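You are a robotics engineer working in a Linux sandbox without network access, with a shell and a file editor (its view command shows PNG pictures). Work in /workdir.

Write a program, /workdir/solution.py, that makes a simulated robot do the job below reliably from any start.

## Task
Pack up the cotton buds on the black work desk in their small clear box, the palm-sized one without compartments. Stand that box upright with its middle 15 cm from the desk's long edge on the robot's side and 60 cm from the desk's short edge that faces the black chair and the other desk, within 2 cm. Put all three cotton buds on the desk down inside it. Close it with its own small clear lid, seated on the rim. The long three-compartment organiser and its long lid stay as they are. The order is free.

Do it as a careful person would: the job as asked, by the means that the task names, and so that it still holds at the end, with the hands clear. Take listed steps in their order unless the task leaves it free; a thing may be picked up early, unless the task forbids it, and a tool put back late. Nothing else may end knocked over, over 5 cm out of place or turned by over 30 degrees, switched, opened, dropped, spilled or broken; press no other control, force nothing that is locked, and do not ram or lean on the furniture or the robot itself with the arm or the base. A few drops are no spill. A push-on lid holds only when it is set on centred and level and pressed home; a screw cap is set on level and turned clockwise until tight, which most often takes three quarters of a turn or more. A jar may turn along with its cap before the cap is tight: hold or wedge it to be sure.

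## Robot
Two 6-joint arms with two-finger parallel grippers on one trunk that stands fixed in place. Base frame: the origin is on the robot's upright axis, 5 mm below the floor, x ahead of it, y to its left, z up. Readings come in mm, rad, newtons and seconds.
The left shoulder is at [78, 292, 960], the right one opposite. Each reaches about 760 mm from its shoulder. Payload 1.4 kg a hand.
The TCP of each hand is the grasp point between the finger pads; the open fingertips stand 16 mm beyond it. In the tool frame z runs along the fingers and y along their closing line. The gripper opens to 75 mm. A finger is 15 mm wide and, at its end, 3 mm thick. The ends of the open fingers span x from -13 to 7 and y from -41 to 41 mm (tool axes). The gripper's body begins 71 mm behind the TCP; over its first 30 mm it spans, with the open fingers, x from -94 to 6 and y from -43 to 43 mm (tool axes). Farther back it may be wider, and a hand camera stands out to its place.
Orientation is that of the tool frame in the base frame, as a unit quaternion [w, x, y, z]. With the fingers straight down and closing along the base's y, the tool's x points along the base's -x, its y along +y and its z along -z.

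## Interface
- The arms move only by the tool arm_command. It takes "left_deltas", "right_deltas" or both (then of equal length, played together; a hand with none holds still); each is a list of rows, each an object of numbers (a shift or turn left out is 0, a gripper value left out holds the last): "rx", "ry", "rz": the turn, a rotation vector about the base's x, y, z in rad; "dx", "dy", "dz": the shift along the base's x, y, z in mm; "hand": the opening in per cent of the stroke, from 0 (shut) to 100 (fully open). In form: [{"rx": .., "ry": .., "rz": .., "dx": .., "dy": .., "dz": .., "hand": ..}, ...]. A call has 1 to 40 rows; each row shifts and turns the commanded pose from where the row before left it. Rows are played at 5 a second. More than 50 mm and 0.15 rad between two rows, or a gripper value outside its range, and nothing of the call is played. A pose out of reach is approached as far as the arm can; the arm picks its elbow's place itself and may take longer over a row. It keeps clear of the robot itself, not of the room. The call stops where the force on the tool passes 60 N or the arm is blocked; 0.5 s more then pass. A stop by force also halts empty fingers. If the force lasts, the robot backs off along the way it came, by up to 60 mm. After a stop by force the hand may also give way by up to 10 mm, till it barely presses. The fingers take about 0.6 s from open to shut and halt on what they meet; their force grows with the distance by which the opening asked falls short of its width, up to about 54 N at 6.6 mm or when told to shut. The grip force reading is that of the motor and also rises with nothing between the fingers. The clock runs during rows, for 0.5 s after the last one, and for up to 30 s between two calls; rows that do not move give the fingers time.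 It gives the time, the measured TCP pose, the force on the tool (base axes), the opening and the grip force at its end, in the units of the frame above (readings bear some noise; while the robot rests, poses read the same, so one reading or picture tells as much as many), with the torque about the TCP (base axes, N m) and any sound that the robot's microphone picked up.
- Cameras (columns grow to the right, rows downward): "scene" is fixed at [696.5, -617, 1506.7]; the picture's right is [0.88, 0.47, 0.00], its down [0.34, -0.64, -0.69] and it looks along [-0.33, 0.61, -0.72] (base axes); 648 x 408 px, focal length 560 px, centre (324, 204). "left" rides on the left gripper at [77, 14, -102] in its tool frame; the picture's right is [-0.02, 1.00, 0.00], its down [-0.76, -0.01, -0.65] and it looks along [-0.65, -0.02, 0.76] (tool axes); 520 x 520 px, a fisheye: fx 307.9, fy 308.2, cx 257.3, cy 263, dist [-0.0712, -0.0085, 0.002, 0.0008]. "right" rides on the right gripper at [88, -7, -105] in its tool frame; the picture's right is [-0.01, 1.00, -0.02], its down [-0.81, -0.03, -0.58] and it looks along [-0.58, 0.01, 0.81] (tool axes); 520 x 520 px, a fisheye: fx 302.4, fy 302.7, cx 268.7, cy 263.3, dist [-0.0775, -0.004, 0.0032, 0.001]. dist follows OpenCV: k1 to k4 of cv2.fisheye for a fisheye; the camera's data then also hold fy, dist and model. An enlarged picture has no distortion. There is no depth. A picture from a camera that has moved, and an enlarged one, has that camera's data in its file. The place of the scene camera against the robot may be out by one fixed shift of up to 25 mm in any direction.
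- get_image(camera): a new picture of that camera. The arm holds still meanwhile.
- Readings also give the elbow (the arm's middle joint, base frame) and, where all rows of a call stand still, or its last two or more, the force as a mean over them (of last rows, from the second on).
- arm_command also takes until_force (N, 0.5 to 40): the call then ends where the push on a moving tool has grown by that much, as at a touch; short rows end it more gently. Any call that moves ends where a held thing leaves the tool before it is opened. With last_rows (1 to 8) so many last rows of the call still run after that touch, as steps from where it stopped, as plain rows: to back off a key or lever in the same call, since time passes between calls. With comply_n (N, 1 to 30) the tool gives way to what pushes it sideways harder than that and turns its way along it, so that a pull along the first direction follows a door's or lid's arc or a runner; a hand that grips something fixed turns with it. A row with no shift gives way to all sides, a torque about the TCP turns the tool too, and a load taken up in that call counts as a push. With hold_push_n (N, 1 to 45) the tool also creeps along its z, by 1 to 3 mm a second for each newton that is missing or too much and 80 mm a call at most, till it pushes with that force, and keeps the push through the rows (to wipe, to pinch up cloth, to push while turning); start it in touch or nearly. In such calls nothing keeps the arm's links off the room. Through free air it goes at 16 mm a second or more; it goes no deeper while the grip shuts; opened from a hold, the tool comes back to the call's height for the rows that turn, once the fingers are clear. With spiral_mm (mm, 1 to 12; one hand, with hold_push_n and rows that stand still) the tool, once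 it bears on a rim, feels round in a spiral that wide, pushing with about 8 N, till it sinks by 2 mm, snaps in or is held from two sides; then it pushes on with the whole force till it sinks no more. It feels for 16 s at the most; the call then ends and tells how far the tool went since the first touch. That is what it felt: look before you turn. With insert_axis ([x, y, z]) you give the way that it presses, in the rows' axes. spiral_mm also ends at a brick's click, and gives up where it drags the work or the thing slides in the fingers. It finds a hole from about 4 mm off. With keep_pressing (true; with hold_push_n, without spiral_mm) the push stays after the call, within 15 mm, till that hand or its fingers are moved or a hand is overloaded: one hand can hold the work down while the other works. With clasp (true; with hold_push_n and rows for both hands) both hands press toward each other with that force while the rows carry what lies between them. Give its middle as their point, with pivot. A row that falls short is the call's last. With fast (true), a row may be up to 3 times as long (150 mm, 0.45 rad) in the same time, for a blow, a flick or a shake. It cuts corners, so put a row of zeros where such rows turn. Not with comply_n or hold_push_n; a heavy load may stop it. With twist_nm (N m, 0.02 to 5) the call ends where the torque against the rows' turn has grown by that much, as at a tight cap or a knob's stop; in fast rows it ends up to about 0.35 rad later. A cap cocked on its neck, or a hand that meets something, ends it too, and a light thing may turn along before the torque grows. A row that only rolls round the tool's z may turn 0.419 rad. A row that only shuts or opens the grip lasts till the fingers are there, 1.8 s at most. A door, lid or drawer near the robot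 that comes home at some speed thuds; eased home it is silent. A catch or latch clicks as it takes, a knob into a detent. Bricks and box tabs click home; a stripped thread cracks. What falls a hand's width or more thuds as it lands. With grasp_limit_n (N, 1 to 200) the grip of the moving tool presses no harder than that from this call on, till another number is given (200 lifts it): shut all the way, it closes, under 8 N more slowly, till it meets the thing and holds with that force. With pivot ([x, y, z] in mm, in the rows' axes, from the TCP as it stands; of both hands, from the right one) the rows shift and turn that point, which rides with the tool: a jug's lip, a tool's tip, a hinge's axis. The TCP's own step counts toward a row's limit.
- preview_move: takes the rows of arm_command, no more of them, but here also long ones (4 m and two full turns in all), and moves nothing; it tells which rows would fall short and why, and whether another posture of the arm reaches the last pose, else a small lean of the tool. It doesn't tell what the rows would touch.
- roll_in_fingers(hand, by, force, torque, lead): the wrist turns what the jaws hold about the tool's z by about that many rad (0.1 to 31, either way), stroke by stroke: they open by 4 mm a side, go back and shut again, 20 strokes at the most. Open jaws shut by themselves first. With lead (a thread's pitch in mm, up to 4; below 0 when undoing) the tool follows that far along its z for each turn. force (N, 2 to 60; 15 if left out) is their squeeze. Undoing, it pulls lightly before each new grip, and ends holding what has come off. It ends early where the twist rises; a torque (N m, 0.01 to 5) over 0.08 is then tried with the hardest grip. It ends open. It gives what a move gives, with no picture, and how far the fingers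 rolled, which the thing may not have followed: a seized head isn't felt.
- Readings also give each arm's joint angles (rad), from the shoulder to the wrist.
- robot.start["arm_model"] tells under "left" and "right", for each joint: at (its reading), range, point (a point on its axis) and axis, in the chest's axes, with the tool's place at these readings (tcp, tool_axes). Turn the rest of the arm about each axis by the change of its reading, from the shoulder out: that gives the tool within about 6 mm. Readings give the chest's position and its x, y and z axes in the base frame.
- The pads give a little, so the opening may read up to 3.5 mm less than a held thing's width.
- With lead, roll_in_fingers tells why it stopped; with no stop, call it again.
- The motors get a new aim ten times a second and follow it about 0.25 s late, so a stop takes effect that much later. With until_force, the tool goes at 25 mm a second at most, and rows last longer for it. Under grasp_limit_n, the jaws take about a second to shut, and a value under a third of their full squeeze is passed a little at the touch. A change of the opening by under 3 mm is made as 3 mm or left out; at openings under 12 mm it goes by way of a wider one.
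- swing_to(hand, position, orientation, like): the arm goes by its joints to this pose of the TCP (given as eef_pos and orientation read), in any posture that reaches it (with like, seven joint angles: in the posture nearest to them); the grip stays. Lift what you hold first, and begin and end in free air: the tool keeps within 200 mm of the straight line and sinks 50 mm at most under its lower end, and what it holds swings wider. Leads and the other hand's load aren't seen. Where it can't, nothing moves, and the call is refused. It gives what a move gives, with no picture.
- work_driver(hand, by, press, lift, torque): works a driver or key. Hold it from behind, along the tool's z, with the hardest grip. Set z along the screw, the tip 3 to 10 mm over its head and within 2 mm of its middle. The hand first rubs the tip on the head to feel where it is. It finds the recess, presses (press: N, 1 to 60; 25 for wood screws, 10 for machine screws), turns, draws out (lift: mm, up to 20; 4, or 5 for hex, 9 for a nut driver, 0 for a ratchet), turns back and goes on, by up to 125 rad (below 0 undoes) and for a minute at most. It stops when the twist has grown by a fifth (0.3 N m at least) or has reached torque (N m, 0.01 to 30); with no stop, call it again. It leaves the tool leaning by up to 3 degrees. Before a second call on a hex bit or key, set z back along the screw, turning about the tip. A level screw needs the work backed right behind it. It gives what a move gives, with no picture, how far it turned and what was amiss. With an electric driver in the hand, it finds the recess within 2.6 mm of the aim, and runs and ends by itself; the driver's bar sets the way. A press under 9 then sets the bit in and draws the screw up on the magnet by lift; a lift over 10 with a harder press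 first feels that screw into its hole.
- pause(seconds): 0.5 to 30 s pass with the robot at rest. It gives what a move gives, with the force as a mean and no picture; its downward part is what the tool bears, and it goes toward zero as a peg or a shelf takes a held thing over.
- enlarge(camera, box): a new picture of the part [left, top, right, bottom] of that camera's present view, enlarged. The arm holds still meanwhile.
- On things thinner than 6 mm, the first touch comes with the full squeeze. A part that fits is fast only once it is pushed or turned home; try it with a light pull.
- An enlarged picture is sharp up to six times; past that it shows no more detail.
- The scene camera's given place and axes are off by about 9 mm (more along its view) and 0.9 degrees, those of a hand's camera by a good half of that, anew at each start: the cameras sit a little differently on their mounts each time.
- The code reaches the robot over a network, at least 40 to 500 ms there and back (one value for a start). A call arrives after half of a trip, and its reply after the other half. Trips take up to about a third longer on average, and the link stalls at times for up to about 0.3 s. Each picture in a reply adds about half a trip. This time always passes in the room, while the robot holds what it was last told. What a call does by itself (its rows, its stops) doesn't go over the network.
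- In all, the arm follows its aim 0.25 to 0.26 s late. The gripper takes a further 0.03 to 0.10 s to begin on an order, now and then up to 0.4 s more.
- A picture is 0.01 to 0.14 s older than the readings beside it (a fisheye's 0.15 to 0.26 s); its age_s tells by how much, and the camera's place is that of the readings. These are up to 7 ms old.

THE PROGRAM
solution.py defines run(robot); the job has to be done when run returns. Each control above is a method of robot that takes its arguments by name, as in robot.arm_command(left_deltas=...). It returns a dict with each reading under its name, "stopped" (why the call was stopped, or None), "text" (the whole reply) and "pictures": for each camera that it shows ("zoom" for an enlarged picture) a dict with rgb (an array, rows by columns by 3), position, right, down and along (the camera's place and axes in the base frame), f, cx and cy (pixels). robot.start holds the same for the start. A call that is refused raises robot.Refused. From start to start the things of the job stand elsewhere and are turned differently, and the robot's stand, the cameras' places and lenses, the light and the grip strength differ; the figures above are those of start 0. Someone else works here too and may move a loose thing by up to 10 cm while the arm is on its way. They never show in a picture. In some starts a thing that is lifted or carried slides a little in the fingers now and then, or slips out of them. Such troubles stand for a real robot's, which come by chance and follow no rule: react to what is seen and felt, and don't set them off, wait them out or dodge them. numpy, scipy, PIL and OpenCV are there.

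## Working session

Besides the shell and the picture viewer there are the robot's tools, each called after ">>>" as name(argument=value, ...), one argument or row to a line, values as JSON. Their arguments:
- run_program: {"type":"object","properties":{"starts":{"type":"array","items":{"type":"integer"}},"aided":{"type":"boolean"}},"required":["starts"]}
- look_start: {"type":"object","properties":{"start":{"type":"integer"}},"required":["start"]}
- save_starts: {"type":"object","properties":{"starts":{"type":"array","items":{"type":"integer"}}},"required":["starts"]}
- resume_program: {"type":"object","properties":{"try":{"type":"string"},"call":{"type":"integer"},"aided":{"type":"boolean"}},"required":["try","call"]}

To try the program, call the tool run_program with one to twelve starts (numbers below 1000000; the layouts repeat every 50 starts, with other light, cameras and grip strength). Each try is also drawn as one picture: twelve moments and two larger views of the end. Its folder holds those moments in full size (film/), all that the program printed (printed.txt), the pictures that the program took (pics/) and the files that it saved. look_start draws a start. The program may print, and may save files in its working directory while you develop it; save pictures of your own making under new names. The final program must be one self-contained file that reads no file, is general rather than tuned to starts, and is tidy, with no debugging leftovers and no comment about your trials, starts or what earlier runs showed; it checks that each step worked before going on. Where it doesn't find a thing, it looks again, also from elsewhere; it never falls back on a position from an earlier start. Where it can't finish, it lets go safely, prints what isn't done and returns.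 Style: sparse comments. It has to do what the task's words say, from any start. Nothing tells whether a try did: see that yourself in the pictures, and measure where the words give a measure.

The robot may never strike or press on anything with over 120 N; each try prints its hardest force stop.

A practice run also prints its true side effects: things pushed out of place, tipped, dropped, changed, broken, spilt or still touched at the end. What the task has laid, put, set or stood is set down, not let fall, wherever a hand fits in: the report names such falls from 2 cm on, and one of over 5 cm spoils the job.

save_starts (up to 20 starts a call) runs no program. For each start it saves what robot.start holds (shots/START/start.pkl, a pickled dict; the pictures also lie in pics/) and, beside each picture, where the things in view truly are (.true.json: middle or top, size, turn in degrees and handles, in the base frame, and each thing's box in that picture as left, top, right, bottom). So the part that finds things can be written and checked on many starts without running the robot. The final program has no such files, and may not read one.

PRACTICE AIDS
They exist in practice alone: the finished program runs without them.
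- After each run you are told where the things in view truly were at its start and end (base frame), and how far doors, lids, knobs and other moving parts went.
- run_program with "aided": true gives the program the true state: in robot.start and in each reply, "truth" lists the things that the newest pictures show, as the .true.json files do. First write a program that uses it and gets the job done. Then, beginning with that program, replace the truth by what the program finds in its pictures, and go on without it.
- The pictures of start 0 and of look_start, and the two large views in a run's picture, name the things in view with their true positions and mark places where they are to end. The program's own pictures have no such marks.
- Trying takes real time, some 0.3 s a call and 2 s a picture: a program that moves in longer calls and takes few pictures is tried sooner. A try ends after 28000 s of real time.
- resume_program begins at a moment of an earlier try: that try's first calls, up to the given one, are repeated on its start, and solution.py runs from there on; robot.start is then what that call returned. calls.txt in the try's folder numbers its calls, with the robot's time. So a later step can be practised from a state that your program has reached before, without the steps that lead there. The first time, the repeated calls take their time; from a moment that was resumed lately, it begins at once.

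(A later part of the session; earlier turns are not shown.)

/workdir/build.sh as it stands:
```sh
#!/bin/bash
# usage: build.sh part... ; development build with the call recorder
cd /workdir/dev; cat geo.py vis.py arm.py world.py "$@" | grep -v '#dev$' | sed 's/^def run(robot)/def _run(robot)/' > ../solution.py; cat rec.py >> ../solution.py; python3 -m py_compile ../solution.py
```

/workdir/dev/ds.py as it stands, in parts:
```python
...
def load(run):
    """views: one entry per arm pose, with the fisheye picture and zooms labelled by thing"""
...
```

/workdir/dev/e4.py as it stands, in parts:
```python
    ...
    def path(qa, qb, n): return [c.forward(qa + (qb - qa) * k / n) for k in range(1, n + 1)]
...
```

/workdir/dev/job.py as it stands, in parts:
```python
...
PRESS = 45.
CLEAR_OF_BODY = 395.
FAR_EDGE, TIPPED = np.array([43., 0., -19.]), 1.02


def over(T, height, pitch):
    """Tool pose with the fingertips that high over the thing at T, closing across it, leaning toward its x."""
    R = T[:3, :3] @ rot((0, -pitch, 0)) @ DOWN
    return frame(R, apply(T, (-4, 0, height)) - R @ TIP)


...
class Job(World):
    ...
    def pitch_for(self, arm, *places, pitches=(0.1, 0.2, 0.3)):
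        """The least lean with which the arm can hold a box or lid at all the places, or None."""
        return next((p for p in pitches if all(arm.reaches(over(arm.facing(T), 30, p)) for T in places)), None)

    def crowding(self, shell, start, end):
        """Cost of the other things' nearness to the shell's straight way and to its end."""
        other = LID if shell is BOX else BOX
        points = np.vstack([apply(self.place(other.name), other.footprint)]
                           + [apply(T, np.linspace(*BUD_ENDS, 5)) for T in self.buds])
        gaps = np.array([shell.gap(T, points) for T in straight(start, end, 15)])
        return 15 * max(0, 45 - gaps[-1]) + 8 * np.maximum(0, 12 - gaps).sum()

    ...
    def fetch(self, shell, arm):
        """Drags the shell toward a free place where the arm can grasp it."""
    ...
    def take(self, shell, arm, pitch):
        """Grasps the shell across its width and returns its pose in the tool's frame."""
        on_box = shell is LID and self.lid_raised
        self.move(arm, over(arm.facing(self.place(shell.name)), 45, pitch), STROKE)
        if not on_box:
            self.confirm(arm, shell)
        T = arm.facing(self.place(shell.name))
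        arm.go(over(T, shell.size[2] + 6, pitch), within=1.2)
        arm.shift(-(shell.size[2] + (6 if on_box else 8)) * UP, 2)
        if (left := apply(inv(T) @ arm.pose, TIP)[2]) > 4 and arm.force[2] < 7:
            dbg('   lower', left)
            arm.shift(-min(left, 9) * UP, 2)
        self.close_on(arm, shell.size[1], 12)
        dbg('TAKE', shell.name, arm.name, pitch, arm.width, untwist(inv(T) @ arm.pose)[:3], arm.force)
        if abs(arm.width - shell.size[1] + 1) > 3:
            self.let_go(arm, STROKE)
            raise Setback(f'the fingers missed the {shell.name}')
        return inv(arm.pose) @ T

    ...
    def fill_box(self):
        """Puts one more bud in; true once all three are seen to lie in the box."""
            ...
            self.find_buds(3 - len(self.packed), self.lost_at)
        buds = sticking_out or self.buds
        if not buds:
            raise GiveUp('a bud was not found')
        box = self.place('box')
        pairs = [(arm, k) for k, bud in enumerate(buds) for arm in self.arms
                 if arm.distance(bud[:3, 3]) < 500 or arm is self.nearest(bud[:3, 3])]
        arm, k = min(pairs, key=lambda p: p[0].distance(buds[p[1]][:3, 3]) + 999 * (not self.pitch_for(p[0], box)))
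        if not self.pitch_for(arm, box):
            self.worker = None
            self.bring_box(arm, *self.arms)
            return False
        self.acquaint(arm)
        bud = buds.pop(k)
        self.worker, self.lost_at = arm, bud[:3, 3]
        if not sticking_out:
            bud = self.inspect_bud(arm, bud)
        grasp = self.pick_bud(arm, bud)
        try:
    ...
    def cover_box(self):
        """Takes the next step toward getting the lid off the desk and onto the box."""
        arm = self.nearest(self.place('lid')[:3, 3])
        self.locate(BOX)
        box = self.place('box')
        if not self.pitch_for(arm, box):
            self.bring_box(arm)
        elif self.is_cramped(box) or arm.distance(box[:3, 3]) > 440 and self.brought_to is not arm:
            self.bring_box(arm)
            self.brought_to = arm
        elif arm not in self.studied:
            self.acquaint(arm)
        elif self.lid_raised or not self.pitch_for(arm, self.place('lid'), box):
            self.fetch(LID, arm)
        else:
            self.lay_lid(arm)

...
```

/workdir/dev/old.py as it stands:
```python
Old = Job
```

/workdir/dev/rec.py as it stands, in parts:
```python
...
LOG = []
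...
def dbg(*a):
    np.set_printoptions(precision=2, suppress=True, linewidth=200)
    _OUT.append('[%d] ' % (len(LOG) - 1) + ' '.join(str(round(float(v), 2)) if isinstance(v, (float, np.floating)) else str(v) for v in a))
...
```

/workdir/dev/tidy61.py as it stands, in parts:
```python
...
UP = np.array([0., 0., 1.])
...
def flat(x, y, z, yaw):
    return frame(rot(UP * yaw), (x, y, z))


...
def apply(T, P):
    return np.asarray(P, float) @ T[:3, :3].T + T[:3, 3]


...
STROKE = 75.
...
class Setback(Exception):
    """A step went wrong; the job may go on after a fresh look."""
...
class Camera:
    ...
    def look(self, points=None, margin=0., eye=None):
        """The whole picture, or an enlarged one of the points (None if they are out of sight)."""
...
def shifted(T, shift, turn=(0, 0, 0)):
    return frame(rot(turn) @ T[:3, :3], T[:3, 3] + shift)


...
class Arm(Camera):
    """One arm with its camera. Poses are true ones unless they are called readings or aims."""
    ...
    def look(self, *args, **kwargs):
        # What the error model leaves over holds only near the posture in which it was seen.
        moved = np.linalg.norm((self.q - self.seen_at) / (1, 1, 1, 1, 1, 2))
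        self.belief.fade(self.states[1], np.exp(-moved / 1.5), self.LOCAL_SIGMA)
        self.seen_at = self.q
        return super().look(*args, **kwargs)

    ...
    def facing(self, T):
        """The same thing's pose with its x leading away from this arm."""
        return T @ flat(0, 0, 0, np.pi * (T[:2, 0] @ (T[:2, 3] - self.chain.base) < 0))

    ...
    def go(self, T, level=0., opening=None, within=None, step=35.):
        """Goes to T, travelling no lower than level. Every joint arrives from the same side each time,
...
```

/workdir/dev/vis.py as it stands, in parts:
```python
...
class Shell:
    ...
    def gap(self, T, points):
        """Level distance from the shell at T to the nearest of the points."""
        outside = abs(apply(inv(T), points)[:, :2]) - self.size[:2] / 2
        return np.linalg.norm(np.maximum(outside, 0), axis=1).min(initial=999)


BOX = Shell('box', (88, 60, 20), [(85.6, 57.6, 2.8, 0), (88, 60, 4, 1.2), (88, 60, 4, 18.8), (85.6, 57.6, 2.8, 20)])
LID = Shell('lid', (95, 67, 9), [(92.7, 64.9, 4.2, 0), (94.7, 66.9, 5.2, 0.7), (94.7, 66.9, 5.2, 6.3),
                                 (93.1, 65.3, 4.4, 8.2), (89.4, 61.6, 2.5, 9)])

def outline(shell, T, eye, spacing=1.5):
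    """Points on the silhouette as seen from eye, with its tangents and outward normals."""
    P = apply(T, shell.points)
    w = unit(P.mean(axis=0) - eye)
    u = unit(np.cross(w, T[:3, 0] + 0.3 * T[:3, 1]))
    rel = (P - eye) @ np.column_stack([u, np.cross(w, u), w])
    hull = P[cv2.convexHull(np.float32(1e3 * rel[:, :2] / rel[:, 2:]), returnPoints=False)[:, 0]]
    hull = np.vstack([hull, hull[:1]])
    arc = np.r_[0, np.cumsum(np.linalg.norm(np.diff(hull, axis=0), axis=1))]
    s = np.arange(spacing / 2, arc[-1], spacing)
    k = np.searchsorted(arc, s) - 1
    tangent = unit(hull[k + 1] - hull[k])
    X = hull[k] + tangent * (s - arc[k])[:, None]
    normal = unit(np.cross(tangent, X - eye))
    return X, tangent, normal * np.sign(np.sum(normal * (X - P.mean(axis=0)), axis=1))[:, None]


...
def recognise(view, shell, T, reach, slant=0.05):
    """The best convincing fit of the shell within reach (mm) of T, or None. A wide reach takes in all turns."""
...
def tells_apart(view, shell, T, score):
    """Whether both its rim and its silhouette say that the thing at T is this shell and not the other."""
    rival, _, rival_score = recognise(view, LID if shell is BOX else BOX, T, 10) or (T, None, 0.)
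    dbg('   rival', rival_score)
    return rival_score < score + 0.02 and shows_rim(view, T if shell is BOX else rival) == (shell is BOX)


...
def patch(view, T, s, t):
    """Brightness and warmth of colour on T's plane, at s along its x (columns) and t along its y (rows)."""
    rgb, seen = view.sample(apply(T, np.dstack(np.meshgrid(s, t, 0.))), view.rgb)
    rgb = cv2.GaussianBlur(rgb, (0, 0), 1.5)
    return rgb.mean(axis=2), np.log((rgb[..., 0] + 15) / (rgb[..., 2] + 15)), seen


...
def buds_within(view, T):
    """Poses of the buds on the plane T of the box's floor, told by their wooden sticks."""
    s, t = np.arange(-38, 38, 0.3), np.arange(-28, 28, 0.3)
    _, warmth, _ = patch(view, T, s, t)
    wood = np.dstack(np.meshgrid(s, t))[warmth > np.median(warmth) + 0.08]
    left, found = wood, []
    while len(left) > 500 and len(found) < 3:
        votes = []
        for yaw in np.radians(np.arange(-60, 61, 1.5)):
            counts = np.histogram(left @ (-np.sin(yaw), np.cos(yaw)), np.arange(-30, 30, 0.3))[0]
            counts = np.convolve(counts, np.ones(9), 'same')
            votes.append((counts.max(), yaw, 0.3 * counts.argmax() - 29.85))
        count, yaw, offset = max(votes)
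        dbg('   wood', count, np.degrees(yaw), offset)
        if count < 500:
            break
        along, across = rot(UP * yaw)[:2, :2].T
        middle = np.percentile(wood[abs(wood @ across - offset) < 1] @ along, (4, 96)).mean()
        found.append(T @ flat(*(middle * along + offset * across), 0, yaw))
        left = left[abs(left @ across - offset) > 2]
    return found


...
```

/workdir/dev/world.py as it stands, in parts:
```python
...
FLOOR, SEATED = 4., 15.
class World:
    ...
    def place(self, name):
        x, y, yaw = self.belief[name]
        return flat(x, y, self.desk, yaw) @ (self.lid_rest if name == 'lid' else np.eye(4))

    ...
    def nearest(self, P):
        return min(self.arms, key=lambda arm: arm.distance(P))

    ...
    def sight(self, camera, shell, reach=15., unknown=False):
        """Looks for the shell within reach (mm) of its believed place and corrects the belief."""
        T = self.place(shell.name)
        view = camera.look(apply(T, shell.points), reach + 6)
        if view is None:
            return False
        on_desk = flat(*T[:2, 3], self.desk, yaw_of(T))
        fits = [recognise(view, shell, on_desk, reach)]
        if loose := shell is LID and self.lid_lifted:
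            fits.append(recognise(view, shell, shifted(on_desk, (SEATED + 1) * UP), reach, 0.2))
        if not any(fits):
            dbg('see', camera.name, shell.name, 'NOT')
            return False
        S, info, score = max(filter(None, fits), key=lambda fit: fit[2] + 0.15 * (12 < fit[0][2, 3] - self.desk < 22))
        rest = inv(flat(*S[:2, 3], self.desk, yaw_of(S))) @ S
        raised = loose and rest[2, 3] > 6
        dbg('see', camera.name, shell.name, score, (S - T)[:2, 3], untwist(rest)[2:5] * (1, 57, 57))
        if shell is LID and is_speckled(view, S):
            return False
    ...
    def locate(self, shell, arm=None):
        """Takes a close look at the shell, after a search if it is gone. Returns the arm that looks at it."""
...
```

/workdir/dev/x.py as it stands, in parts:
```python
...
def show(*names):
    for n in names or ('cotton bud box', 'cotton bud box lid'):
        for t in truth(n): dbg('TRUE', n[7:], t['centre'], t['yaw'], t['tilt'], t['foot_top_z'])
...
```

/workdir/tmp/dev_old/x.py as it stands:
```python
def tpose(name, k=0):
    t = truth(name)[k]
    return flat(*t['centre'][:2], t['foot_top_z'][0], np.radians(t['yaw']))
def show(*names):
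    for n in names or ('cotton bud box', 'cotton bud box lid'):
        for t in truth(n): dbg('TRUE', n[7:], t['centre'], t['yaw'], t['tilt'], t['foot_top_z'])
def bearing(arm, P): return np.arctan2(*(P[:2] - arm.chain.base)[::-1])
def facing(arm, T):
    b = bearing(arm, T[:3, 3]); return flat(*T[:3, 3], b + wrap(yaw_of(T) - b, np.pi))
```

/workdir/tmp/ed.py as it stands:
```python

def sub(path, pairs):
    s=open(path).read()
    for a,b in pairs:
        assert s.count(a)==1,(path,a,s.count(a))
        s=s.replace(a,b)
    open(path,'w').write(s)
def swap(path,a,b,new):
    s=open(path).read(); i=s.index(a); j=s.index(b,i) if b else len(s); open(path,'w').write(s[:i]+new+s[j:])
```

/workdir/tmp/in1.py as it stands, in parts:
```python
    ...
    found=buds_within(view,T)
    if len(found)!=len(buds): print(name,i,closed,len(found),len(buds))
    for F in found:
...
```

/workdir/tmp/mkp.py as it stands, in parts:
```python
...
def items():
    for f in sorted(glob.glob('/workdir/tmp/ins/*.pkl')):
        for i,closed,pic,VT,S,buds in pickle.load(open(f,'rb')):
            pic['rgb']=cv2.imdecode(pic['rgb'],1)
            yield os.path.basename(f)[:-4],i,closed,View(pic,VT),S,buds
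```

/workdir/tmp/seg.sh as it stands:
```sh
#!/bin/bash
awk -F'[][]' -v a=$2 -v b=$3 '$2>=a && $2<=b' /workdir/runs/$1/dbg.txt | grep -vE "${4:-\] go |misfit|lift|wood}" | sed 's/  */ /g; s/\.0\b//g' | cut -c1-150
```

```bash
cd /workdir; python3 - <<'EOF'
import sys; sys.path.insert(0,'tmp')
from ed import sub
sub('dev/vis.py',[
('''told by their wooden sticks."""''','''told by their wooden sticks and paler heads."""'''),
("""    wood = np.dstack(np.meshgrid(s, t))[warmth > np.median(warmth) + 0.08]
""","""    narrow = cv2.morphologyEx(warmth, cv2.MORPH_TOPHAT, np.ones((25, 25)))
    wood = np.dstack(np.meshgrid(s, t))[np.minimum(warmth - np.median(warmth), narrow) > 0.08]
"""),
("""        found.append(T @ flat(*(middle * along + offset * across), 0, yaw))
""","""        bud = T @ flat(*(middle * along + offset * across), 0, yaw)
        core = patch(view, bud, s, (-0.4, 0., 0.4))[1].mean(axis=0)
        if np.median(core[abs(s) < 15]) - min(np.median(core[abs(s - head) < 3]) for head in (-29, 29)) > 0.07:
            found.append(bud)
"""),
])
EOF
./build.sh x.py job.py; sed -i 's/if len(found)!=len(buds): print/if len(found)!=len(buds) and not closed: print/' tmp/in1.py; python3 tmp/in1.py | head -20; grep -h " wood" runs/0[3-6]*/dbg.txt | awk '{print int($3/100)*100}' | sort -n | uniq -c | tr '\n' ' '
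```

```text
665
False True 715
[[0.08 0.16 0.18 0.23 0.29 0.31]
 [0.02 0.09 0.21 0.48 0.68 0.82]
 [0.02 0.04 0.14 0.18 0.23 0.27]
 [0.14 0.15 0.16 0.2  0.26 0.32]]
True True 231
[[0.08 0.08 0.09 0.1  0.11 0.13]
 [0.   0.05 0.07 0.13 0.22 0.25]
 [0.04 0.04 0.06 0.07 0.09 0.09]
 [0.06 0.07 0.07 0.07 0.1  0.14]]
True False 1
[[0.1  0.1  0.1  0.1  0.1  0.1 ]
 [0.15 0.15 0.15 0.15 0.15 0.15]
 [0.06 0.06 0.06 0.06 0.06 0.06]
 [0.07 0.07 0.07 0.07 0.07 0.07]]
      1 700       1 800       2 900       1 1000       1 1100       7 1300     663 1400      38 1500      10 1600       7 1700       3 1800       1 1900 
```

```bash
cd /workdir; bash tmp/seg.sh 065_start213 132 152 'misfit|lift|wood|fit |moved [0-9]|tip|miss ' | cut -c1-110; python3 - <<'EOF'
import pickle,numpy as np
L=pickle.load(open('/workdir/runs/065_start213/log.pkl','rb'))
for i in (140,141,142,143):
    n,k,r=L[i]; print(i,n,[ (a,len(v)) for a,v in k.items() if 'deltas' in a], r.get('right_eef_pos'), r.get('left_eef_pos'), r.get('right_joint angles'))
print(np.array([[row[a] for a in ('dx','dy','dz','rx','ry','rz')] for row in L[142][1]['right_deltas']]).round(2))
EOF
```

```text
[133] TRUE bud box [428, -225, 759] -1 0 [749, 769]
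[133] TRUE bud box lid [521, -116, 753] -32 0 [749, 758]
[134] go [ 0.49 0.41 -0.56] 0.71
[135] see right box 0.9 [-1.12 -2.67] [-0.81 -0.09 0.23]
[136] go [ 1.32 -0.79 0.49] 1.57
[137] see right lid 0.87 [0. 1.12] [ 0.14 0.18 -0.18]
[138] go [-0.38 1.19 0.61] 1.27
[139] see right box 0.89 [ 0.18 -0.33] [ 0.02 -0.12 0.07]
[140] go [ 0.13 -0.41 -1.41] 0.62
[141] see right lid 0.73 [48.98 20.33] [-0.42 -0.12 -0.2 ]
[142] REACH right hand out of reach, approached as far as the arm can: row 8 (row 8: the arm can't take that p
[142] SETBACK a pose was out of reach
[143] go [ 2.27 -0.64 1.14] 2.41
[144] see right lid 0.8 [1.62 1.16] [ 0.7 0.52 -0.26]
[145] go [-0.88 0.28 -1.57] 1.06
[146] see right box 0.9 [ 0.25 -1.89] [-0.41 -0.03 -0.12]
[146] DRAG right 0.3 1.4 [584.63 -93.74] [502.49 -99.84]
[147] go [-0.83 0.01 -2.91] 1.26
140 arm_command [('right_deltas', 18)] [522.8, -115.2, 810.5] [284.7, 450.5, 994.1] [0.34, 1.121, 0.0, 0.773, 1.178, 1.653, 0.876]
141 enlarge [] None None None
142 arm_command [('right_deltas', 13)] [542.6, -106.3, 795.8] [284.7, 450.5, 994.1] [0.346, 1.393, 0.0, 0.288, 1.384, 1.656, 0.845]
143 arm_command [('right_deltas', 17)] [564.0, -90.9, 835.0] [284.7, 450.5, 994.1] [0.401, 1.007, 0.0, 0.913, 0.827, 1.599, 0.002]
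[[ 0.00e+00  0.00e+00  0.00e+00  0.00e+00  0.00e+00  0.00e+00]
 [ 5.99e+00  7.93e+00 -6.03e+00 -2.00e-02 -1.00e-02  1.00e-02]
 [ 4.09e+00  7.41e+00 -6.03e+00 -2.00e-02 -1.00e-02  1.00e-02]
 [ 0.00e+00  0.00e+00  0.00e+00 -0.00e+00  0.00e+00  0.00e+00]
 [ 1.26e+00 -4.76e+00  3.00e-01  2.00e-02  1.00e-02  1.00e-02]
 [ 1.26e+00 -4.76e+00  3.00e-01  2.00e-02  1.00e-02  1.00e-02]
 [ 0.00e+00  0.00e+00  0.00e+00  0.00e+00 -0.00e+00 -0.00e+00]
 [ 1.81e+01  7.25e+00 -6.00e+00  0.00e+00 -0.00e+00 -0.00e+00]
 [ 1.81e+01  7.25e+00 -6.00e+00  0.00e+00  0.00e+00 -0.00e+00]
 [ 0.00e+00  0.00e+00 -2.67e+00  0.00e+00 -0.00e+00 -0.00e+00]
 [ 0.00e+00  0.00e+00 -2.67e+00  0.00e+00  0.00e+00 -0.00e+00]
 [ 0.00e+00  0.00e+00 -2.67e+00  0.00e+00 -0.00e+00 -0.00e+00]
 [ 0.00e+00  0.00e+00  0.00e+00  0.00e+00  0.00e+00 -0.00e+00]]
```

```bash
cd /workdir; cp dev/job.py dev/job65.py; python3 - <<'EOF'
import sys; sys.path.insert(0,'tmp')
from ed import sub
sub('dev/job.py',[
("CLEAR_OF_BODY = 395.\n","CLEAR_OF_BODY = 395.\nFINGER_ROOM = list(product((-8, 8, 24), (-48, -38, 38, 48), [0]))\n"),
("""        T = arm.facing(self.place(shell.name))
        arm.go(over(T, shell.size[2] + 6, pitch), within=1.2)
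""","""        T, other = arm.facing(self.place(shell.name)), mate(shell)
        if not on_box and other.gap(self.place(other.name), apply(T, FINGER_ROOM)) < 2:
            self.fetch(LID, self.locate(LID))
            raise Setback('the lid lay too near the box')
        arm.go(over(T, shell.size[2] + 6, pitch), within=1.2)
"""),
("        other = LID if shell is BOX else BOX\n","        other = mate(shell)\n"),
("""        if not self.pitch_for(arm, box):
            self.worker = None
""","""        if not self.pitch_for(arm, box) or not sticking_out and BOX.gap(box, [buds[k][:3, 3]]) < 11:
            self.worker = None
"""),
("""        arm = self.nearest(self.place('lid')[:3, 3])
        self.locate(BOX)
        box = self.place('box')
        if not self.pitch_for(arm, box):
""","""        arm, self.worker = self.nearest(self.place('lid')[:3, 3]), None
        if self.lid_raised:
            self.fetch(LID, arm)
            return
        if not self.fill_box():
            return
        box = self.place('box')
        if not self.pitch_for(arm, box):
"""),
("elif self.lid_raised or not self.pitch_for(arm, self.place('lid'), box):","elif not self.pitch_for(arm, self.place('lid'), box):"),
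])
sub('dev/vis.py',[
("""def outline(shell""","""def mate(shell):
    return LID if shell is BOX else BOX


def outline(shell"""),
("recognise(view, LID if shell is BOX else BOX, T, 10)","recognise(view, mate(shell), T, 10)"),
])
sub('dev/world.py',[
("""            fits.append(recognise(view, shell, shifted(on_desk, (SEATED + 1) * UP), reach, 0.2))
""","""            slant = 0.2 if BOX.gap(self.place('box'), [T[:3, 3]]) < 90 else 0.05
            fits.append(recognise(view, shell, shifted(on_desk, (SEATED + 1) * UP), reach, slant))
"""),
])
EOF
sed -n '/def fetch/,/def close_on/p' dev/job.py
```

```text
    def fetch(self, shell, arm):
        """Drags the shell toward a free place where the arm can grasp it."""
        T = self.place(shell.name)
        ends = [flat(*S[:3, 3], yaw_of(T)) for S in self.spots() if 330 < arm.distance(S[:3, 3]) < 480]
        end = best_place(ends, lambda S: np.linalg.norm(S - T) + self.crowding(shell, T, S))
        P, way = T[:3, 3] + FLOOR * UP, (end - T)[:3, 3]
        if shell is LID:
            # The fingertips creep over the lid as they pull it, and would flip it at its edge.
            behind = np.clip(660 - arm.distance(P), -14, 14)
            way *= min(1, 2.6 * (24 + behind) / np.linalg.norm(way))
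            P = T[:3, 3] + LID.size[2] * UP - behind * unit(way)
        self.drag(P, P + way)
        self.assume(shell, shifted(T, 0.9 * way))

    def close_on(self, arm, width, force):
```

```bash
cd /workdir; cat > dev/e28.py <<'EOF'
_N = int(open('/workdir/resume.txt').read().split()[1])
for _n in ('cover_box', 'take', 'close_box', 'fill_box'):
    def _f(self, *a, _o=getattr(Old, _n), _w=getattr(Job, _n)):
        return (_o if len(LOG) < _N else _w)(self, *a)
    setattr(Job, _n, _f)
EOF
sed -n 183,191p runs/065_start201/calls.txt; echo "065_start201 188" > resume.txt; ./build.sh x.py job65.py old.py job.py e28.py
```

```text
183 482.7 s arm_command
184 484.4 s arm_command
185 489.0 s arm_command
186 490.7 s arm_command
187 492.6 s arm_command
188 494.7 s arm_command
189 498.0 s arm_command
190 498.2 s enlarge
191 504.4 s arm_command
```

>>> resume_program(
  try="065_start201",
  call=188,
  aided=true,
)

```text
start 201: the program ran to its end; ended at 904 s after 134 calls; force stops 0; side effects: none; picture: runs/066_start201/film.png
truly, at the start (base frame, mm): cotton bud box middle [401.0, -124.0, 768.0], turned -3.0 degrees; work desk top [652.0, 47.0, 758.0], turned -91.0 degrees; cotton bud middle [428.0, 196.0, 760.0], turned -139.0 degrees; cotton bud middle [357.0, -3.0, 760.0], turned 64.0 degrees; cotton bud middle [586.0, 70.0, 760.0], turned 91.0 degrees; cotton bud box lid middle [582.0, -150.0, 763.0], turned 29.0 degrees; nail sticker sheet middle [658.0, -317.0, 759.0], its own corners [[635.0, -363.0, 758.0], [696.0, -352.0, 758.0], [681.0, -271.0, 758.0], [620.0, -283.0, 758.0]], 100% lying open; practice tile middle [559.0, 397.0, 763.0], turned -18.0 degrees
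truly, at the end (base frame, mm): cotton bud box middle [445.0, 39.0, 768.0], turned 4.0 degrees; work desk top [652.0, 47.0, 758.0], turned -91.0 degrees; cotton bud middle [444.0, 14.0, 764.0], turned -176.0 degrees; cotton bud middle [441.0, 38.0, 764.0], turned 1.0 degrees; cotton bud middle [441.0, 31.0, 764.0], turned -177.0 degrees; cotton bud box lid middle [445.0, 39.0, 778.0], turned 4.0 degrees; practice tile middle [559.0, 397.0, 763.0], turned -18.0 degrees; sixty second key middle [616.0, 502.0, 848.0], slid to -0.0 (shut 0.0, open 2.0); thirty second key middle [617.0, 586.0, 848.0], slid to -0.0 (shut 0.0, open 2.0); nail lamp middle [651.0, 544.0, 803.0], turned -91.0 degrees
truly, parts that move: sixty second key slides from 0 (shut) to 2 (open) mm: -0 at the start, -0 to -0 on the way, -0 at the end; thirty second key slides from 0 (shut) to 2 (open) mm: -0 at the start, -0 to -0 on the way, -0 at the end
VERDICT goal [ 3. -2.] buds 3 lid [ 0.  0. 10.] 0 setbacks 3 sets 1 presses 1
```

```bash
cd /workdir; bash tmp/seg.sh 066_start201 181 300 '\] go |misfit|lift|wood|fit |moved [0-9]|tip|miss |rival|rim|TRUE bud \[' | cut -c1-110 | head -70
```

```text
[181] TAKE lid right 0.3 66.6 [-2.22 0.14 18.11] [-4. -0.6 3.2]
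[183] STOP stopped in row 12 (right hand): the held thing left the tool; the commanded pose is now the measure
[183] SETBACK stopped in row 12 (right hand): the held thing left the tool; the commanded pose is now the meas
[190] see right lid NOT
[192] see right lid NOT
[194] see right lid NOT
[196] see scene lid NOT
[198] cand right lid 0.58 [ 652.5 -325. ] 96
[200] see right lid NOT
[202] see right lid NOT
[204] see right lid NOT
[206] see scene lid NOT
[206] cand right lid 0.52 [ 650. -307.5] 99
[208] see right lid NOT
[210] see right lid NOT
[212] see right lid NOT
[214] see scene lid NOT
[214] cand right lid 0.49 [ 480. -242.5] 0
[214] cand right lid 0.46 [ 647.5 -287.5] 93
[216] cand right lid 0.92 [ 472.5 -240. ] 0
[218] see right lid 0.85 [-46.75 61.84] [-8.35 -1.43 -0.66]
[220] see right lid 0.74 [0.57 0.18] [13.26 15.03 7.29]
[222] see right lid 0.55 [-1.05 1.06] [16.79 13.31 7.18]
[224] see right lid 0.66 [ 0.88 -1.16] [ 4.16 -1.02 -1.89]
[226] see right lid 0.79 [-0.39 0.3 ] [ 9.3 17.51 1.93]
[228] see right lid 0.78 [-0.07 -0.99] [ 8.71 18.34 -0.38]
[228] LIE 22.66 9 [ 1.09 -17.61 54.19]
[231] lower 4.09
[233] TAKE lid right 0.1 13.4 [ 3.08 -4.4 15.31] [ 2.1 -0.9 3.6]
[235] SETBACK the fingers missed the lid
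[237] see right lid 0.79 [-5.81 23.24] [-1.72 -0.51 -0.4 ]
[239] see right box 0.79 [-4.91 24.34] [0.09 1.23 0.48]
[240] PACKED [np.True_, np.True_, np.True_] [array([-4.85, -5.12, -0.03]), array([-4.84, 6.58, -0.03]), array(
[240] TRUE bud box [420, -159, 768] 8 0 [758, 778]
[242] see right lid 0.69 [0.35 0.2 ] [-0.37 -0.44 -0.3 ]
[244] see right lid 0.77 [-0.05 0.17] [-1.43 -0.03 -1.26]
[244] DRAG right 0.1 0 [ 461.99 -203.17] [ 476.43 -246.82]
[252] TRUE bud box [420, -159, 768] 8 0 [758, 778]
[252] TRUE bud box lid [485, -258, 763] 8 0 [758, 767]
[252] SETBACK the lid lay too near the box
[254] see right lid 0.9 [ 4.25 -2.5 ] [-0.23 0.03 -0.33]
[256] see right box 0.92 [ 0.08 -0.53] [0.23 0.2 0.13]
[257] PACKED [np.True_, np.True_, np.True_] [array([-2.58, -4.88, -0.03]), array([-2.31, 6.51, -0.03]), array(
[257] TRUE bud box [420, -159, 768] 8 0 [758, 778]
[259] see right lid 0.83 [0.07 0.76] [-0.49 -0.32 -0.05]
[263] TAKE lid right 0.1 66.6 [ 0.41 -0.29 17.99] [-2.5 -0.1 3.8]
[266] see right box 0.84 [-0. -1.] [0.74 0.03 0.31]
[267] HELD 0.67 [-0.28 -0.29 -0.53 -0.3 0.24 -0.24]
[269] ON [-3.33 -2.93 19.86 0.17 0.22 -0.02] [-0.6 1.3 1.8]
[272] REL FREE box [420, -159] 8 lid [-3. -3. 14.] 0 tilt 6 [14. 35.] belief [-2. -0.]
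[274] pushed right 0.1 4.74
[277] REL NUDGE box [415, -127] 7 lid [-4. 0. 12.] 0 tilt 3 [15. 29.] belief [-2. 6.]
[279] see right lid 0.9 [-0.06 -5.98] [16.7 -0.49 -3.48]
[281] see right lid 0.83 [-0.14 -0.47] [17.26 -0.48 -3.32]
[283] see right lid 0.85 [-0.7 0.39] [17.43 -0.35 -3.24]
[285] see right lid 0.91 [ 0.35 -0.76] [17.25 0.47 -3.39]
[285] LIE 6.1 17.26 [-3.31 -0.04 56.9 ]
[287] pushed right 0.1 5.97
[290] REL NUDGE box [448, -124] 3 lid [ 1. 0. 13.] 0 tilt 2 [16. 29.] belief [1. 2.]
[292] see right lid 0.9 [-3.33 -1.32] [17.3 0.04 -1.97]
[295] PRESS [ 1.36 -0.46 41.17] [-1.4 0.5 6.2]
[297] REL PRESSED box [448, -124] 3 lid [ 0. 0. 10.] 0 tilt 0 [15. 24.] belief [-1. 1.]
[299] see right lid 0.9 [-0.92 -1.08] [14.4 -0.32 -0.21]
```

```bash
cd /workdir; cat > dev/e29.py <<'EOF'
_JOB = []
_init = Job.__init__
def _i(self, robot):
    _init(self, robot); _JOB[:] = [self]
    self.rng = np.random.default_rng(int(robot.start['pictures']['scene']['rgb'].sum()) % 100000)
    self.left_slips = {'bud': 3, 'lid': 2, 'box': 1}
Job.__init__ = _i
_play = Arm.play
def _p(self, aims, opening=None, **o):
    job = _JOB[0] if _JOB else None
    if job and job.held and job.held[0] is self and opening is None and len(aims) > 11 and not getattr(job, 'backing', 0) \
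            and np.linalg.norm((aims[-1] - self.aim)[:2, 3]) > 40:
        kind = 'bud' if self.width < 10 else 'box' if self.width < 63 else 'lid'
        if job.left_slips[kind] and job.rng.random() < 0.55:
            job.left_slips[kind] -= 1
            near = [k for k, T in enumerate(aims) if 4 < np.linalg.norm((T - aims[-1])[:2, 3]) < (400 if kind == 'box' else 110)]
            k = int(job.rng.choice(near)) + 1
            _play(self, aims[:k])
            _play(self, [self.aim] * 3, 20 if kind == 'bud' else STROKE, grasp_limit_n=200)
            self.aim = self.reading
            self.look(); dbg('INJECT', kind); show('cotton bud', 'cotton bud box', 'cotton bud box lid')
            raise Setback('injected slip')
    return _play(self, aims, opening, **o)
Arm.play = _p
_pb = Job.put_back
def _b(self):
    self.backing = 1
    try: _pb(self)
    finally: self.backing = 0
Job.put_back = _b
EOF
./build.sh x.py job.py e29.py
```

```text
(no output)
```

>>> run_program(
  starts=[214,215,216,217,218,219,220,221],
  aided=true,
)

```text
start 214: the program ran to its end; ended at 784 s after 332 calls; force stops 0; side effects: none; picture: runs/067_start214/film.png
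truly, at the start (base frame, mm): cotton bud box middle [402.0, -243.0, 768.0], turned 0.0 degrees; work desk top [736.0, 22.0, 758.0], turned -95.0 degrees; cotton bud middle [602.0, 232.0, 760.0], turned 131.0 degrees; cotton bud middle [432.0, -44.0, 760.0], turned 15.0 degrees; cotton bud middle [567.0, 172.0, 760.0], turned -10.0 degrees; cotton bud box lid middle [676.0, -177.0, 762.0], turned -117.0 degrees
truly, at the end (base frame, mm): cotton bud box middle [445.0, 0.0, 768.0], turned -5.0 degrees; work desk top [736.0, 22.0, 758.0], turned -95.0 degrees; cotton bud middle [446.0, -1.0, 764.0], turned 175.0 degrees; cotton bud middle [440.0, -13.0, 764.0], turned -7.0 degrees; cotton bud middle [447.0, 25.0, 764.0], turned -5.0 degrees; cotton bud box lid middle [676.0, -177.0, 762.0], turned -117.0 degrees
truly, parts that move: sixty second key slides from 0 (shut) to 2 (open) mm: -0 at the start, -0 to -0 on the way, -0 at the end; thirty second key slides from 0 (shut) to 2 (open) mm: -0 at the start, -0 to -0 on the way, -0 at the end
Stopped, as a bud was moved. Not done: putting the buds in; closing the box; standing the box at its place
VERDICT goal [-81. -30.] buds 3 lid [ 231. -177.   -6.] 0 setbacks 13 sets 0 presses 0

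start 215: the program ran to its end; ended at 922 s after 366 calls; force stops 1, the hardest at 60 N; side effects: none; picture: runs/067_start215/film.png
truly, at the start (base frame, mm): cotton bud box middle [457.0, -186.0, 753.0], turned 7.0 degrees; work desk top [646.0, 149.0, 743.0], turned -86.0 degrees; cotton bud middle [426.0, 228.0, 745.0], turned -56.0 degrees; cotton bud middle [307.0, 52.0, 745.0], turned 101.0 degrees; cotton bud middle [634.0, 253.0, 745.0], turned 102.0 degrees; cotton bud box lid middle [533.0, 9.0, 748.0], turned 26.0 degrees
truly, at the end (base frame, mm): cotton bud box middle [441.0, 125.0, 753.0], turned 4.0 degrees; work desk top [646.0, 149.0, 743.0], turned -86.0 degrees; cotton bud middle [440.0, 106.0, 749.0], turned 4.0 degrees; cotton bud middle [438.0, 127.0, 749.0], turned 7.0 degrees; cotton bud middle [439.0, 111.0, 749.0], turned -175.0 degrees; cotton bud box lid middle [441.0, 126.0, 763.0], turned 4.0 degrees; sixty second key middle [574.0, 599.0, 833.0], slid to -0.0 (shut 0.0, open 2.0); practice tile middle [574.0, 449.0, 748.0], turned 21.0 degrees; thirty second key middle [568.0, 683.0, 833.0], slid to -0.0 (shut 0.0, open 2.0); nail lamp middle [605.0, 644.0, 788.0], turned -86.0 degrees
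truly, parts that move: sixty second key slides from 0 (shut) to 2 (open) mm: -0 at the start, -0 to -0 on the way, -0 at the end; thirty second key slides from 0 (shut) to 2 (open) mm: -0 at the start, -0 to -0 on the way, -0 at the end
VERDICT goal [4. 1.] buds 3 lid [ 0.  1. 10.] 0 setbacks 6 sets 0 presses 1

start 216: the program ran to its end; ended at 842 s after 326 calls; force stops 0; side effects: none; picture: runs/067_start216/film.png
truly, at the start (base frame, mm): cotton bud box middle [462.0, -169.0, 769.0], turned -1.0 degrees; work desk top [697.0, 145.0, 759.0], turned -86.0 degrees; cotton bud middle [403.0, 328.0, 761.0], turned 38.0 degrees; cotton bud middle [376.0, 91.0, 761.0], turned -75.0 degrees; cotton bud middle [608.0, 137.0, 761.0], turned 154.0 degrees; cotton bud box lid middle [524.0, -73.0, 764.0], turned 94.0 degrees
truly, at the end (base frame, mm): cotton bud box middle [492.0, 120.0, 769.0], turned 3.0 degrees; work desk top [697.0, 145.0, 759.0], turned -86.0 degrees; cotton bud middle [490.0, 113.0, 765.0], turned 3.0 degrees; cotton bud middle [490.0, 127.0, 765.0], turned 3.0 degrees; cotton bud middle [489.0, 95.0, 765.0], turned -177.0 degrees; cotton bud box lid middle [493.0, 120.0, 779.0], turned 3.0 degrees; sixty second key middle [625.0, 595.0, 849.0], slid to -0.0 (shut 0.0, open 2.0); practice tile middle [612.0, 443.0, 764.0], turned -18.0 degrees
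truly, parts that move: sixty second key slides from 0 (shut) to 2 (open) mm: -0 at the start, -0 to -0 on the way, -0 at the end; thirty second key slides from 0 (shut) to 2 (open) mm: -0 at the start, -0 to -0 on the way, -0 at the end
VERDICT goal [ 4. -0.] buds 3 lid [ 1.  0. 10.] 0 setbacks 6 sets 1 presses 1

start 217: the program ran to its end; ended at 592 s after 255 calls; force stops 0; side effects: none; picture: runs/067_start217/film.png
truly, at the start (base frame, mm): cotton bud box middle [405.0, -206.0, 759.0], turned 1.0 degrees; work desk top [639.0, 141.0, 749.0], turned -84.0 degrees; cotton bud middle [408.0, 309.0, 751.0], turned -114.0 degrees; cotton bud middle [353.0, -100.0, 751.0], turned -76.0 degrees; cotton bud middle [559.0, 142.0, 751.0], turned -9.0 degrees; cotton bud box lid middle [589.0, 38.0, 753.0], turned 153.0 degrees
truly, at the end (base frame, mm): cotton bud box middle [405.0, -206.0, 759.0], turned 1.0 degrees; work desk top [639.0, 141.0, 749.0], turned -84.0 degrees; cotton bud middle [408.0, 309.0, 751.0], turned -114.0 degrees; cotton bud middle [393.0, -224.0, 764.0], turned -166.0 degrees; cotton bud middle [559.0, 142.0, 751.0], turned -9.0 degrees; cotton bud box lid middle [589.0, 38.0, 753.0], turned 153.0 degrees; sixty second key middle [551.0, 589.0, 839.0], slid to -0.0 (shut 0.0, open 2.0); thirty second key middle [543.0, 672.0, 839.0], slid to -0.0 (shut 0.0, open 2.0); nail lamp middle [581.0, 634.0, 794.0], turned -84.0 degrees; practice tile middle [606.0, 466.0, 754.0], turned 2.0 degrees
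truly, parts that move: sixty second key slides from 0 (shut) to 2 (open) mm: -0 at the start, -0 to -0 on the way, -0 at the end; thirty second key slides from 0 (shut) to 2 (open) mm: -0 at the start, -0 to -0 on the way, -0 at the end
Stopped, as a bud was moved. Not done: putting the buds in; closing the box; standing the box at its place
VERDICT goal [ -26. -315.] buds 1 lid [184. 244.  -6.] 0 setbacks 16 sets 0 presses 0

start 218: the program ran to its end; ended at 4126 s after 1576 calls; force stops 0; side effects: none; picture: runs/067_start218/film.png
truly, at the start (base frame, mm): cotton bud box middle [422.0, 20.0, 769.0], turned 8.0 degrees; work desk top [708.0, 151.0, 759.0], turned -86.0 degrees; cotton bud middle [408.0, 299.0, 761.0], turned 129.0 degrees; cotton bud middle [375.0, 103.0, 761.0], turned 116.0 degrees; cotton bud middle [541.0, 387.0, 761.0], turned 0.0 degrees; cotton bud box lid middle [485.0, -90.0, 764.0], turned 141.0 degrees
truly, at the end (base frame, mm): cotton bud box middle [425.0, 18.0, 769.0], turned 7.0 degrees; work desk top [708.0, 151.0, 759.0], turned -86.0 degrees; cotton bud middle [396.0, 74.0, 761.0], turned -169.0 degrees; cotton bud middle [408.0, 68.0, 761.0], turned -172.0 degrees; cotton bud middle [550.0, 408.0, 761.0], turned -3.0 degrees; cotton bud box lid middle [485.0, -90.0, 764.0], turned 141.0 degrees; practice tile middle [636.0, 441.0, 764.0], turned 54.0 degrees
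truly, parts that move: sixty second key slides from 0 (shut) to 2 (open) mm: -0 at the start, -0 to -0 on the way, -0 at the end; thirty second key slides from 0 (shut) to 2 (open) mm: -0 at the start, -0 to -0 on the way, -0 at the end
Stopped, as the bud did not go into the box. Not done: putting the buds in; closing the box; standing the box at its place
VERDICT goal [ -74. -108.] buds 0 lid [  60. -108.   -5.] 0 setbacks 16 sets 0 presses 0

start 219: the program ran to its end; ended at 963 s after 386 calls; force stops 0; side effects: none; picture: runs/067_start219/film.png
truly, at the start (base frame, mm): cotton bud box middle [441.0, -55.0, 768.0], turned 6.0 degrees; work desk top [696.0, 48.0, 758.0], turned -89.0 degrees; cotton bud middle [363.0, 189.0, 760.0], turned -132.0 degrees; cotton bud middle [369.0, 2.0, 760.0], turned -15.0 degrees; cotton bud middle [580.0, 159.0, 760.0], turned -103.0 degrees; cotton bud box lid middle [596.0, -133.0, 763.0], turned -51.0 degrees; practice tile middle [627.0, 330.0, 763.0], turned -28.0 degrees
truly, at the end (base frame, mm): cotton bud box middle [427.0, 82.0, 771.0], turned 1.0 degrees; work desk top [696.0, 48.0, 758.0], turned -89.0 degrees; cotton bud middle [435.0, 59.0, 760.0], turned -163.0 degrees; cotton bud middle [424.0, 46.0, 760.0], turned 8.0 degrees; cotton bud middle [580.0, 159.0, 760.0], turned -103.0 degrees; cotton bud box lid middle [596.0, -133.0, 763.0], turned -51.0 degrees; sixty second key middle [647.0, 502.0, 848.0], slid to -0.0 (shut 0.0, open 2.0); practice tile middle [627.0, 330.0, 763.0], turned -28.0 degrees; nail lamp middle [680.0, 545.0, 803.0], turned -89.0 degrees
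truly, parts that move: sixty second key slides from 0 (shut) to 2 (open) mm: -0 at the start, -0 to -0 on the way, -0 at the end; thirty second key slides from 0 (shut) to 2 (open) mm: -0 at the start, -0 to -0 on the way, -0 at the end
Stopped, as a bud was moved. Not done: putting the buds in; closing the box; standing the box at its place
VERDICT goal [-59.  48.] buds 1 lid [ 169. -215.   -8.] 0 setbacks 15 sets 0 presses 0

start 220: the program ran to its end; ended at 603 s after 259 calls; force stops 1, the hardest at 60 N; side effects: none; picture: runs/067_start220/film.png
truly, at the start (base frame, mm): cotton bud box middle [382.0, -318.0, 769.0], turned -6.0 degrees; work desk top [690.0, -3.0, 759.0], turned -95.0 degrees; cotton bud middle [402.0, 227.0, 761.0], turned -176.0 degrees; cotton bud middle [395.0, -194.0, 761.0], turned -4.0 degrees; cotton bud middle [477.0, 161.0, 761.0], turned -106.0 degrees; cotton bud box lid middle [586.0, -252.0, 763.0], turned 125.0 degrees; nail sticker sheet middle [666.0, -366.0, 759.0], its own corners [[639.0, -410.0, 759.0], [701.0, -404.0, 759.0], [693.0, -323.0, 759.0], [631.0, -329.0, 759.0]], 100% lying open
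truly, at the end (base frame, mm): cotton bud box middle [380.0, -321.0, 769.0], turned -8.0 degrees; work desk top [690.0, -3.0, 759.0], turned -95.0 degrees; cotton bud middle [402.0, 227.0, 761.0], turned -176.0 degrees; cotton bud middle [386.0, -323.0, 773.0], turned -19.0 degrees; cotton bud middle [477.0, 161.0, 761.0], turned -106.0 degrees; cotton bud box lid middle [586.0, -252.0, 763.0], turned 125.0 degrees
truly, parts that move: sixty second key slides from 0 (shut) to 2 (open) mm: -0 at the start, -0 to -0 on the way, -0 at the end; thirty second key slides from 0 (shut) to 2 (open) mm: -0 at the start, -0 to -0 on the way, -0 at the end
Stopped, as a bud was moved. Not done: putting the buds in; closing the box; standing the box at its place
VERDICT goal [-100. -326.] buds 1 lid [206.  69.  -6.] 0 setbacks 16 sets 0 presses 0

start 221: the program ran to its end; ended at 1029 s after 429 calls; force stops 0; side effects: none; picture: runs/067_start221/film.png
truly, at the start (base frame, mm): cotton bud box middle [442.0, -270.0, 768.0], turned -5.0 degrees; work desk top [699.0, 34.0, 758.0], turned -93.0 degrees; cotton bud middle [409.0, 229.0, 760.0], turned 145.0 degrees; cotton bud middle [368.0, -177.0, 760.0], turned -118.0 degrees; cotton bud middle [576.0, 229.0, 760.0], turned 117.0 degrees; cotton bud box lid middle [631.0, 32.0, 762.0], turned -153.0 degrees
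truly, at the end (base frame, mm): cotton bud box middle [486.0, 34.0, 768.0], turned -8.0 degrees; work desk top [699.0, 34.0, 758.0], turned -93.0 degrees; cotton bud middle [481.0, 32.0, 764.0], turned 178.0 degrees; cotton bud middle [487.0, 56.0, 764.0], turned 171.0 degrees; cotton bud middle [485.0, 47.0, 764.0], turned 176.0 degrees; cotton bud box lid middle [486.0, 33.0, 777.0], turned 172.0 degrees; sixty second key middle [682.0, 490.0, 848.0], slid to -0.0 (shut 0.0, open 2.0); practice tile middle [639.0, 346.0, 763.0], turned -40.0 degrees
truly, parts that move: sixty second key slides from 0 (shut) to 2 (open) mm: -0 at the start, -0 to -0 on the way, -0 at the end; thirty second key slides from 0 (shut) to 2 (open) mm: -0 at the start, -0 to -0 on the way, -0 at the end
VERDICT goal [-3. -1.] buds 3 lid [ 0. -1.  9.] 0 setbacks 8 sets 1 presses 1
```

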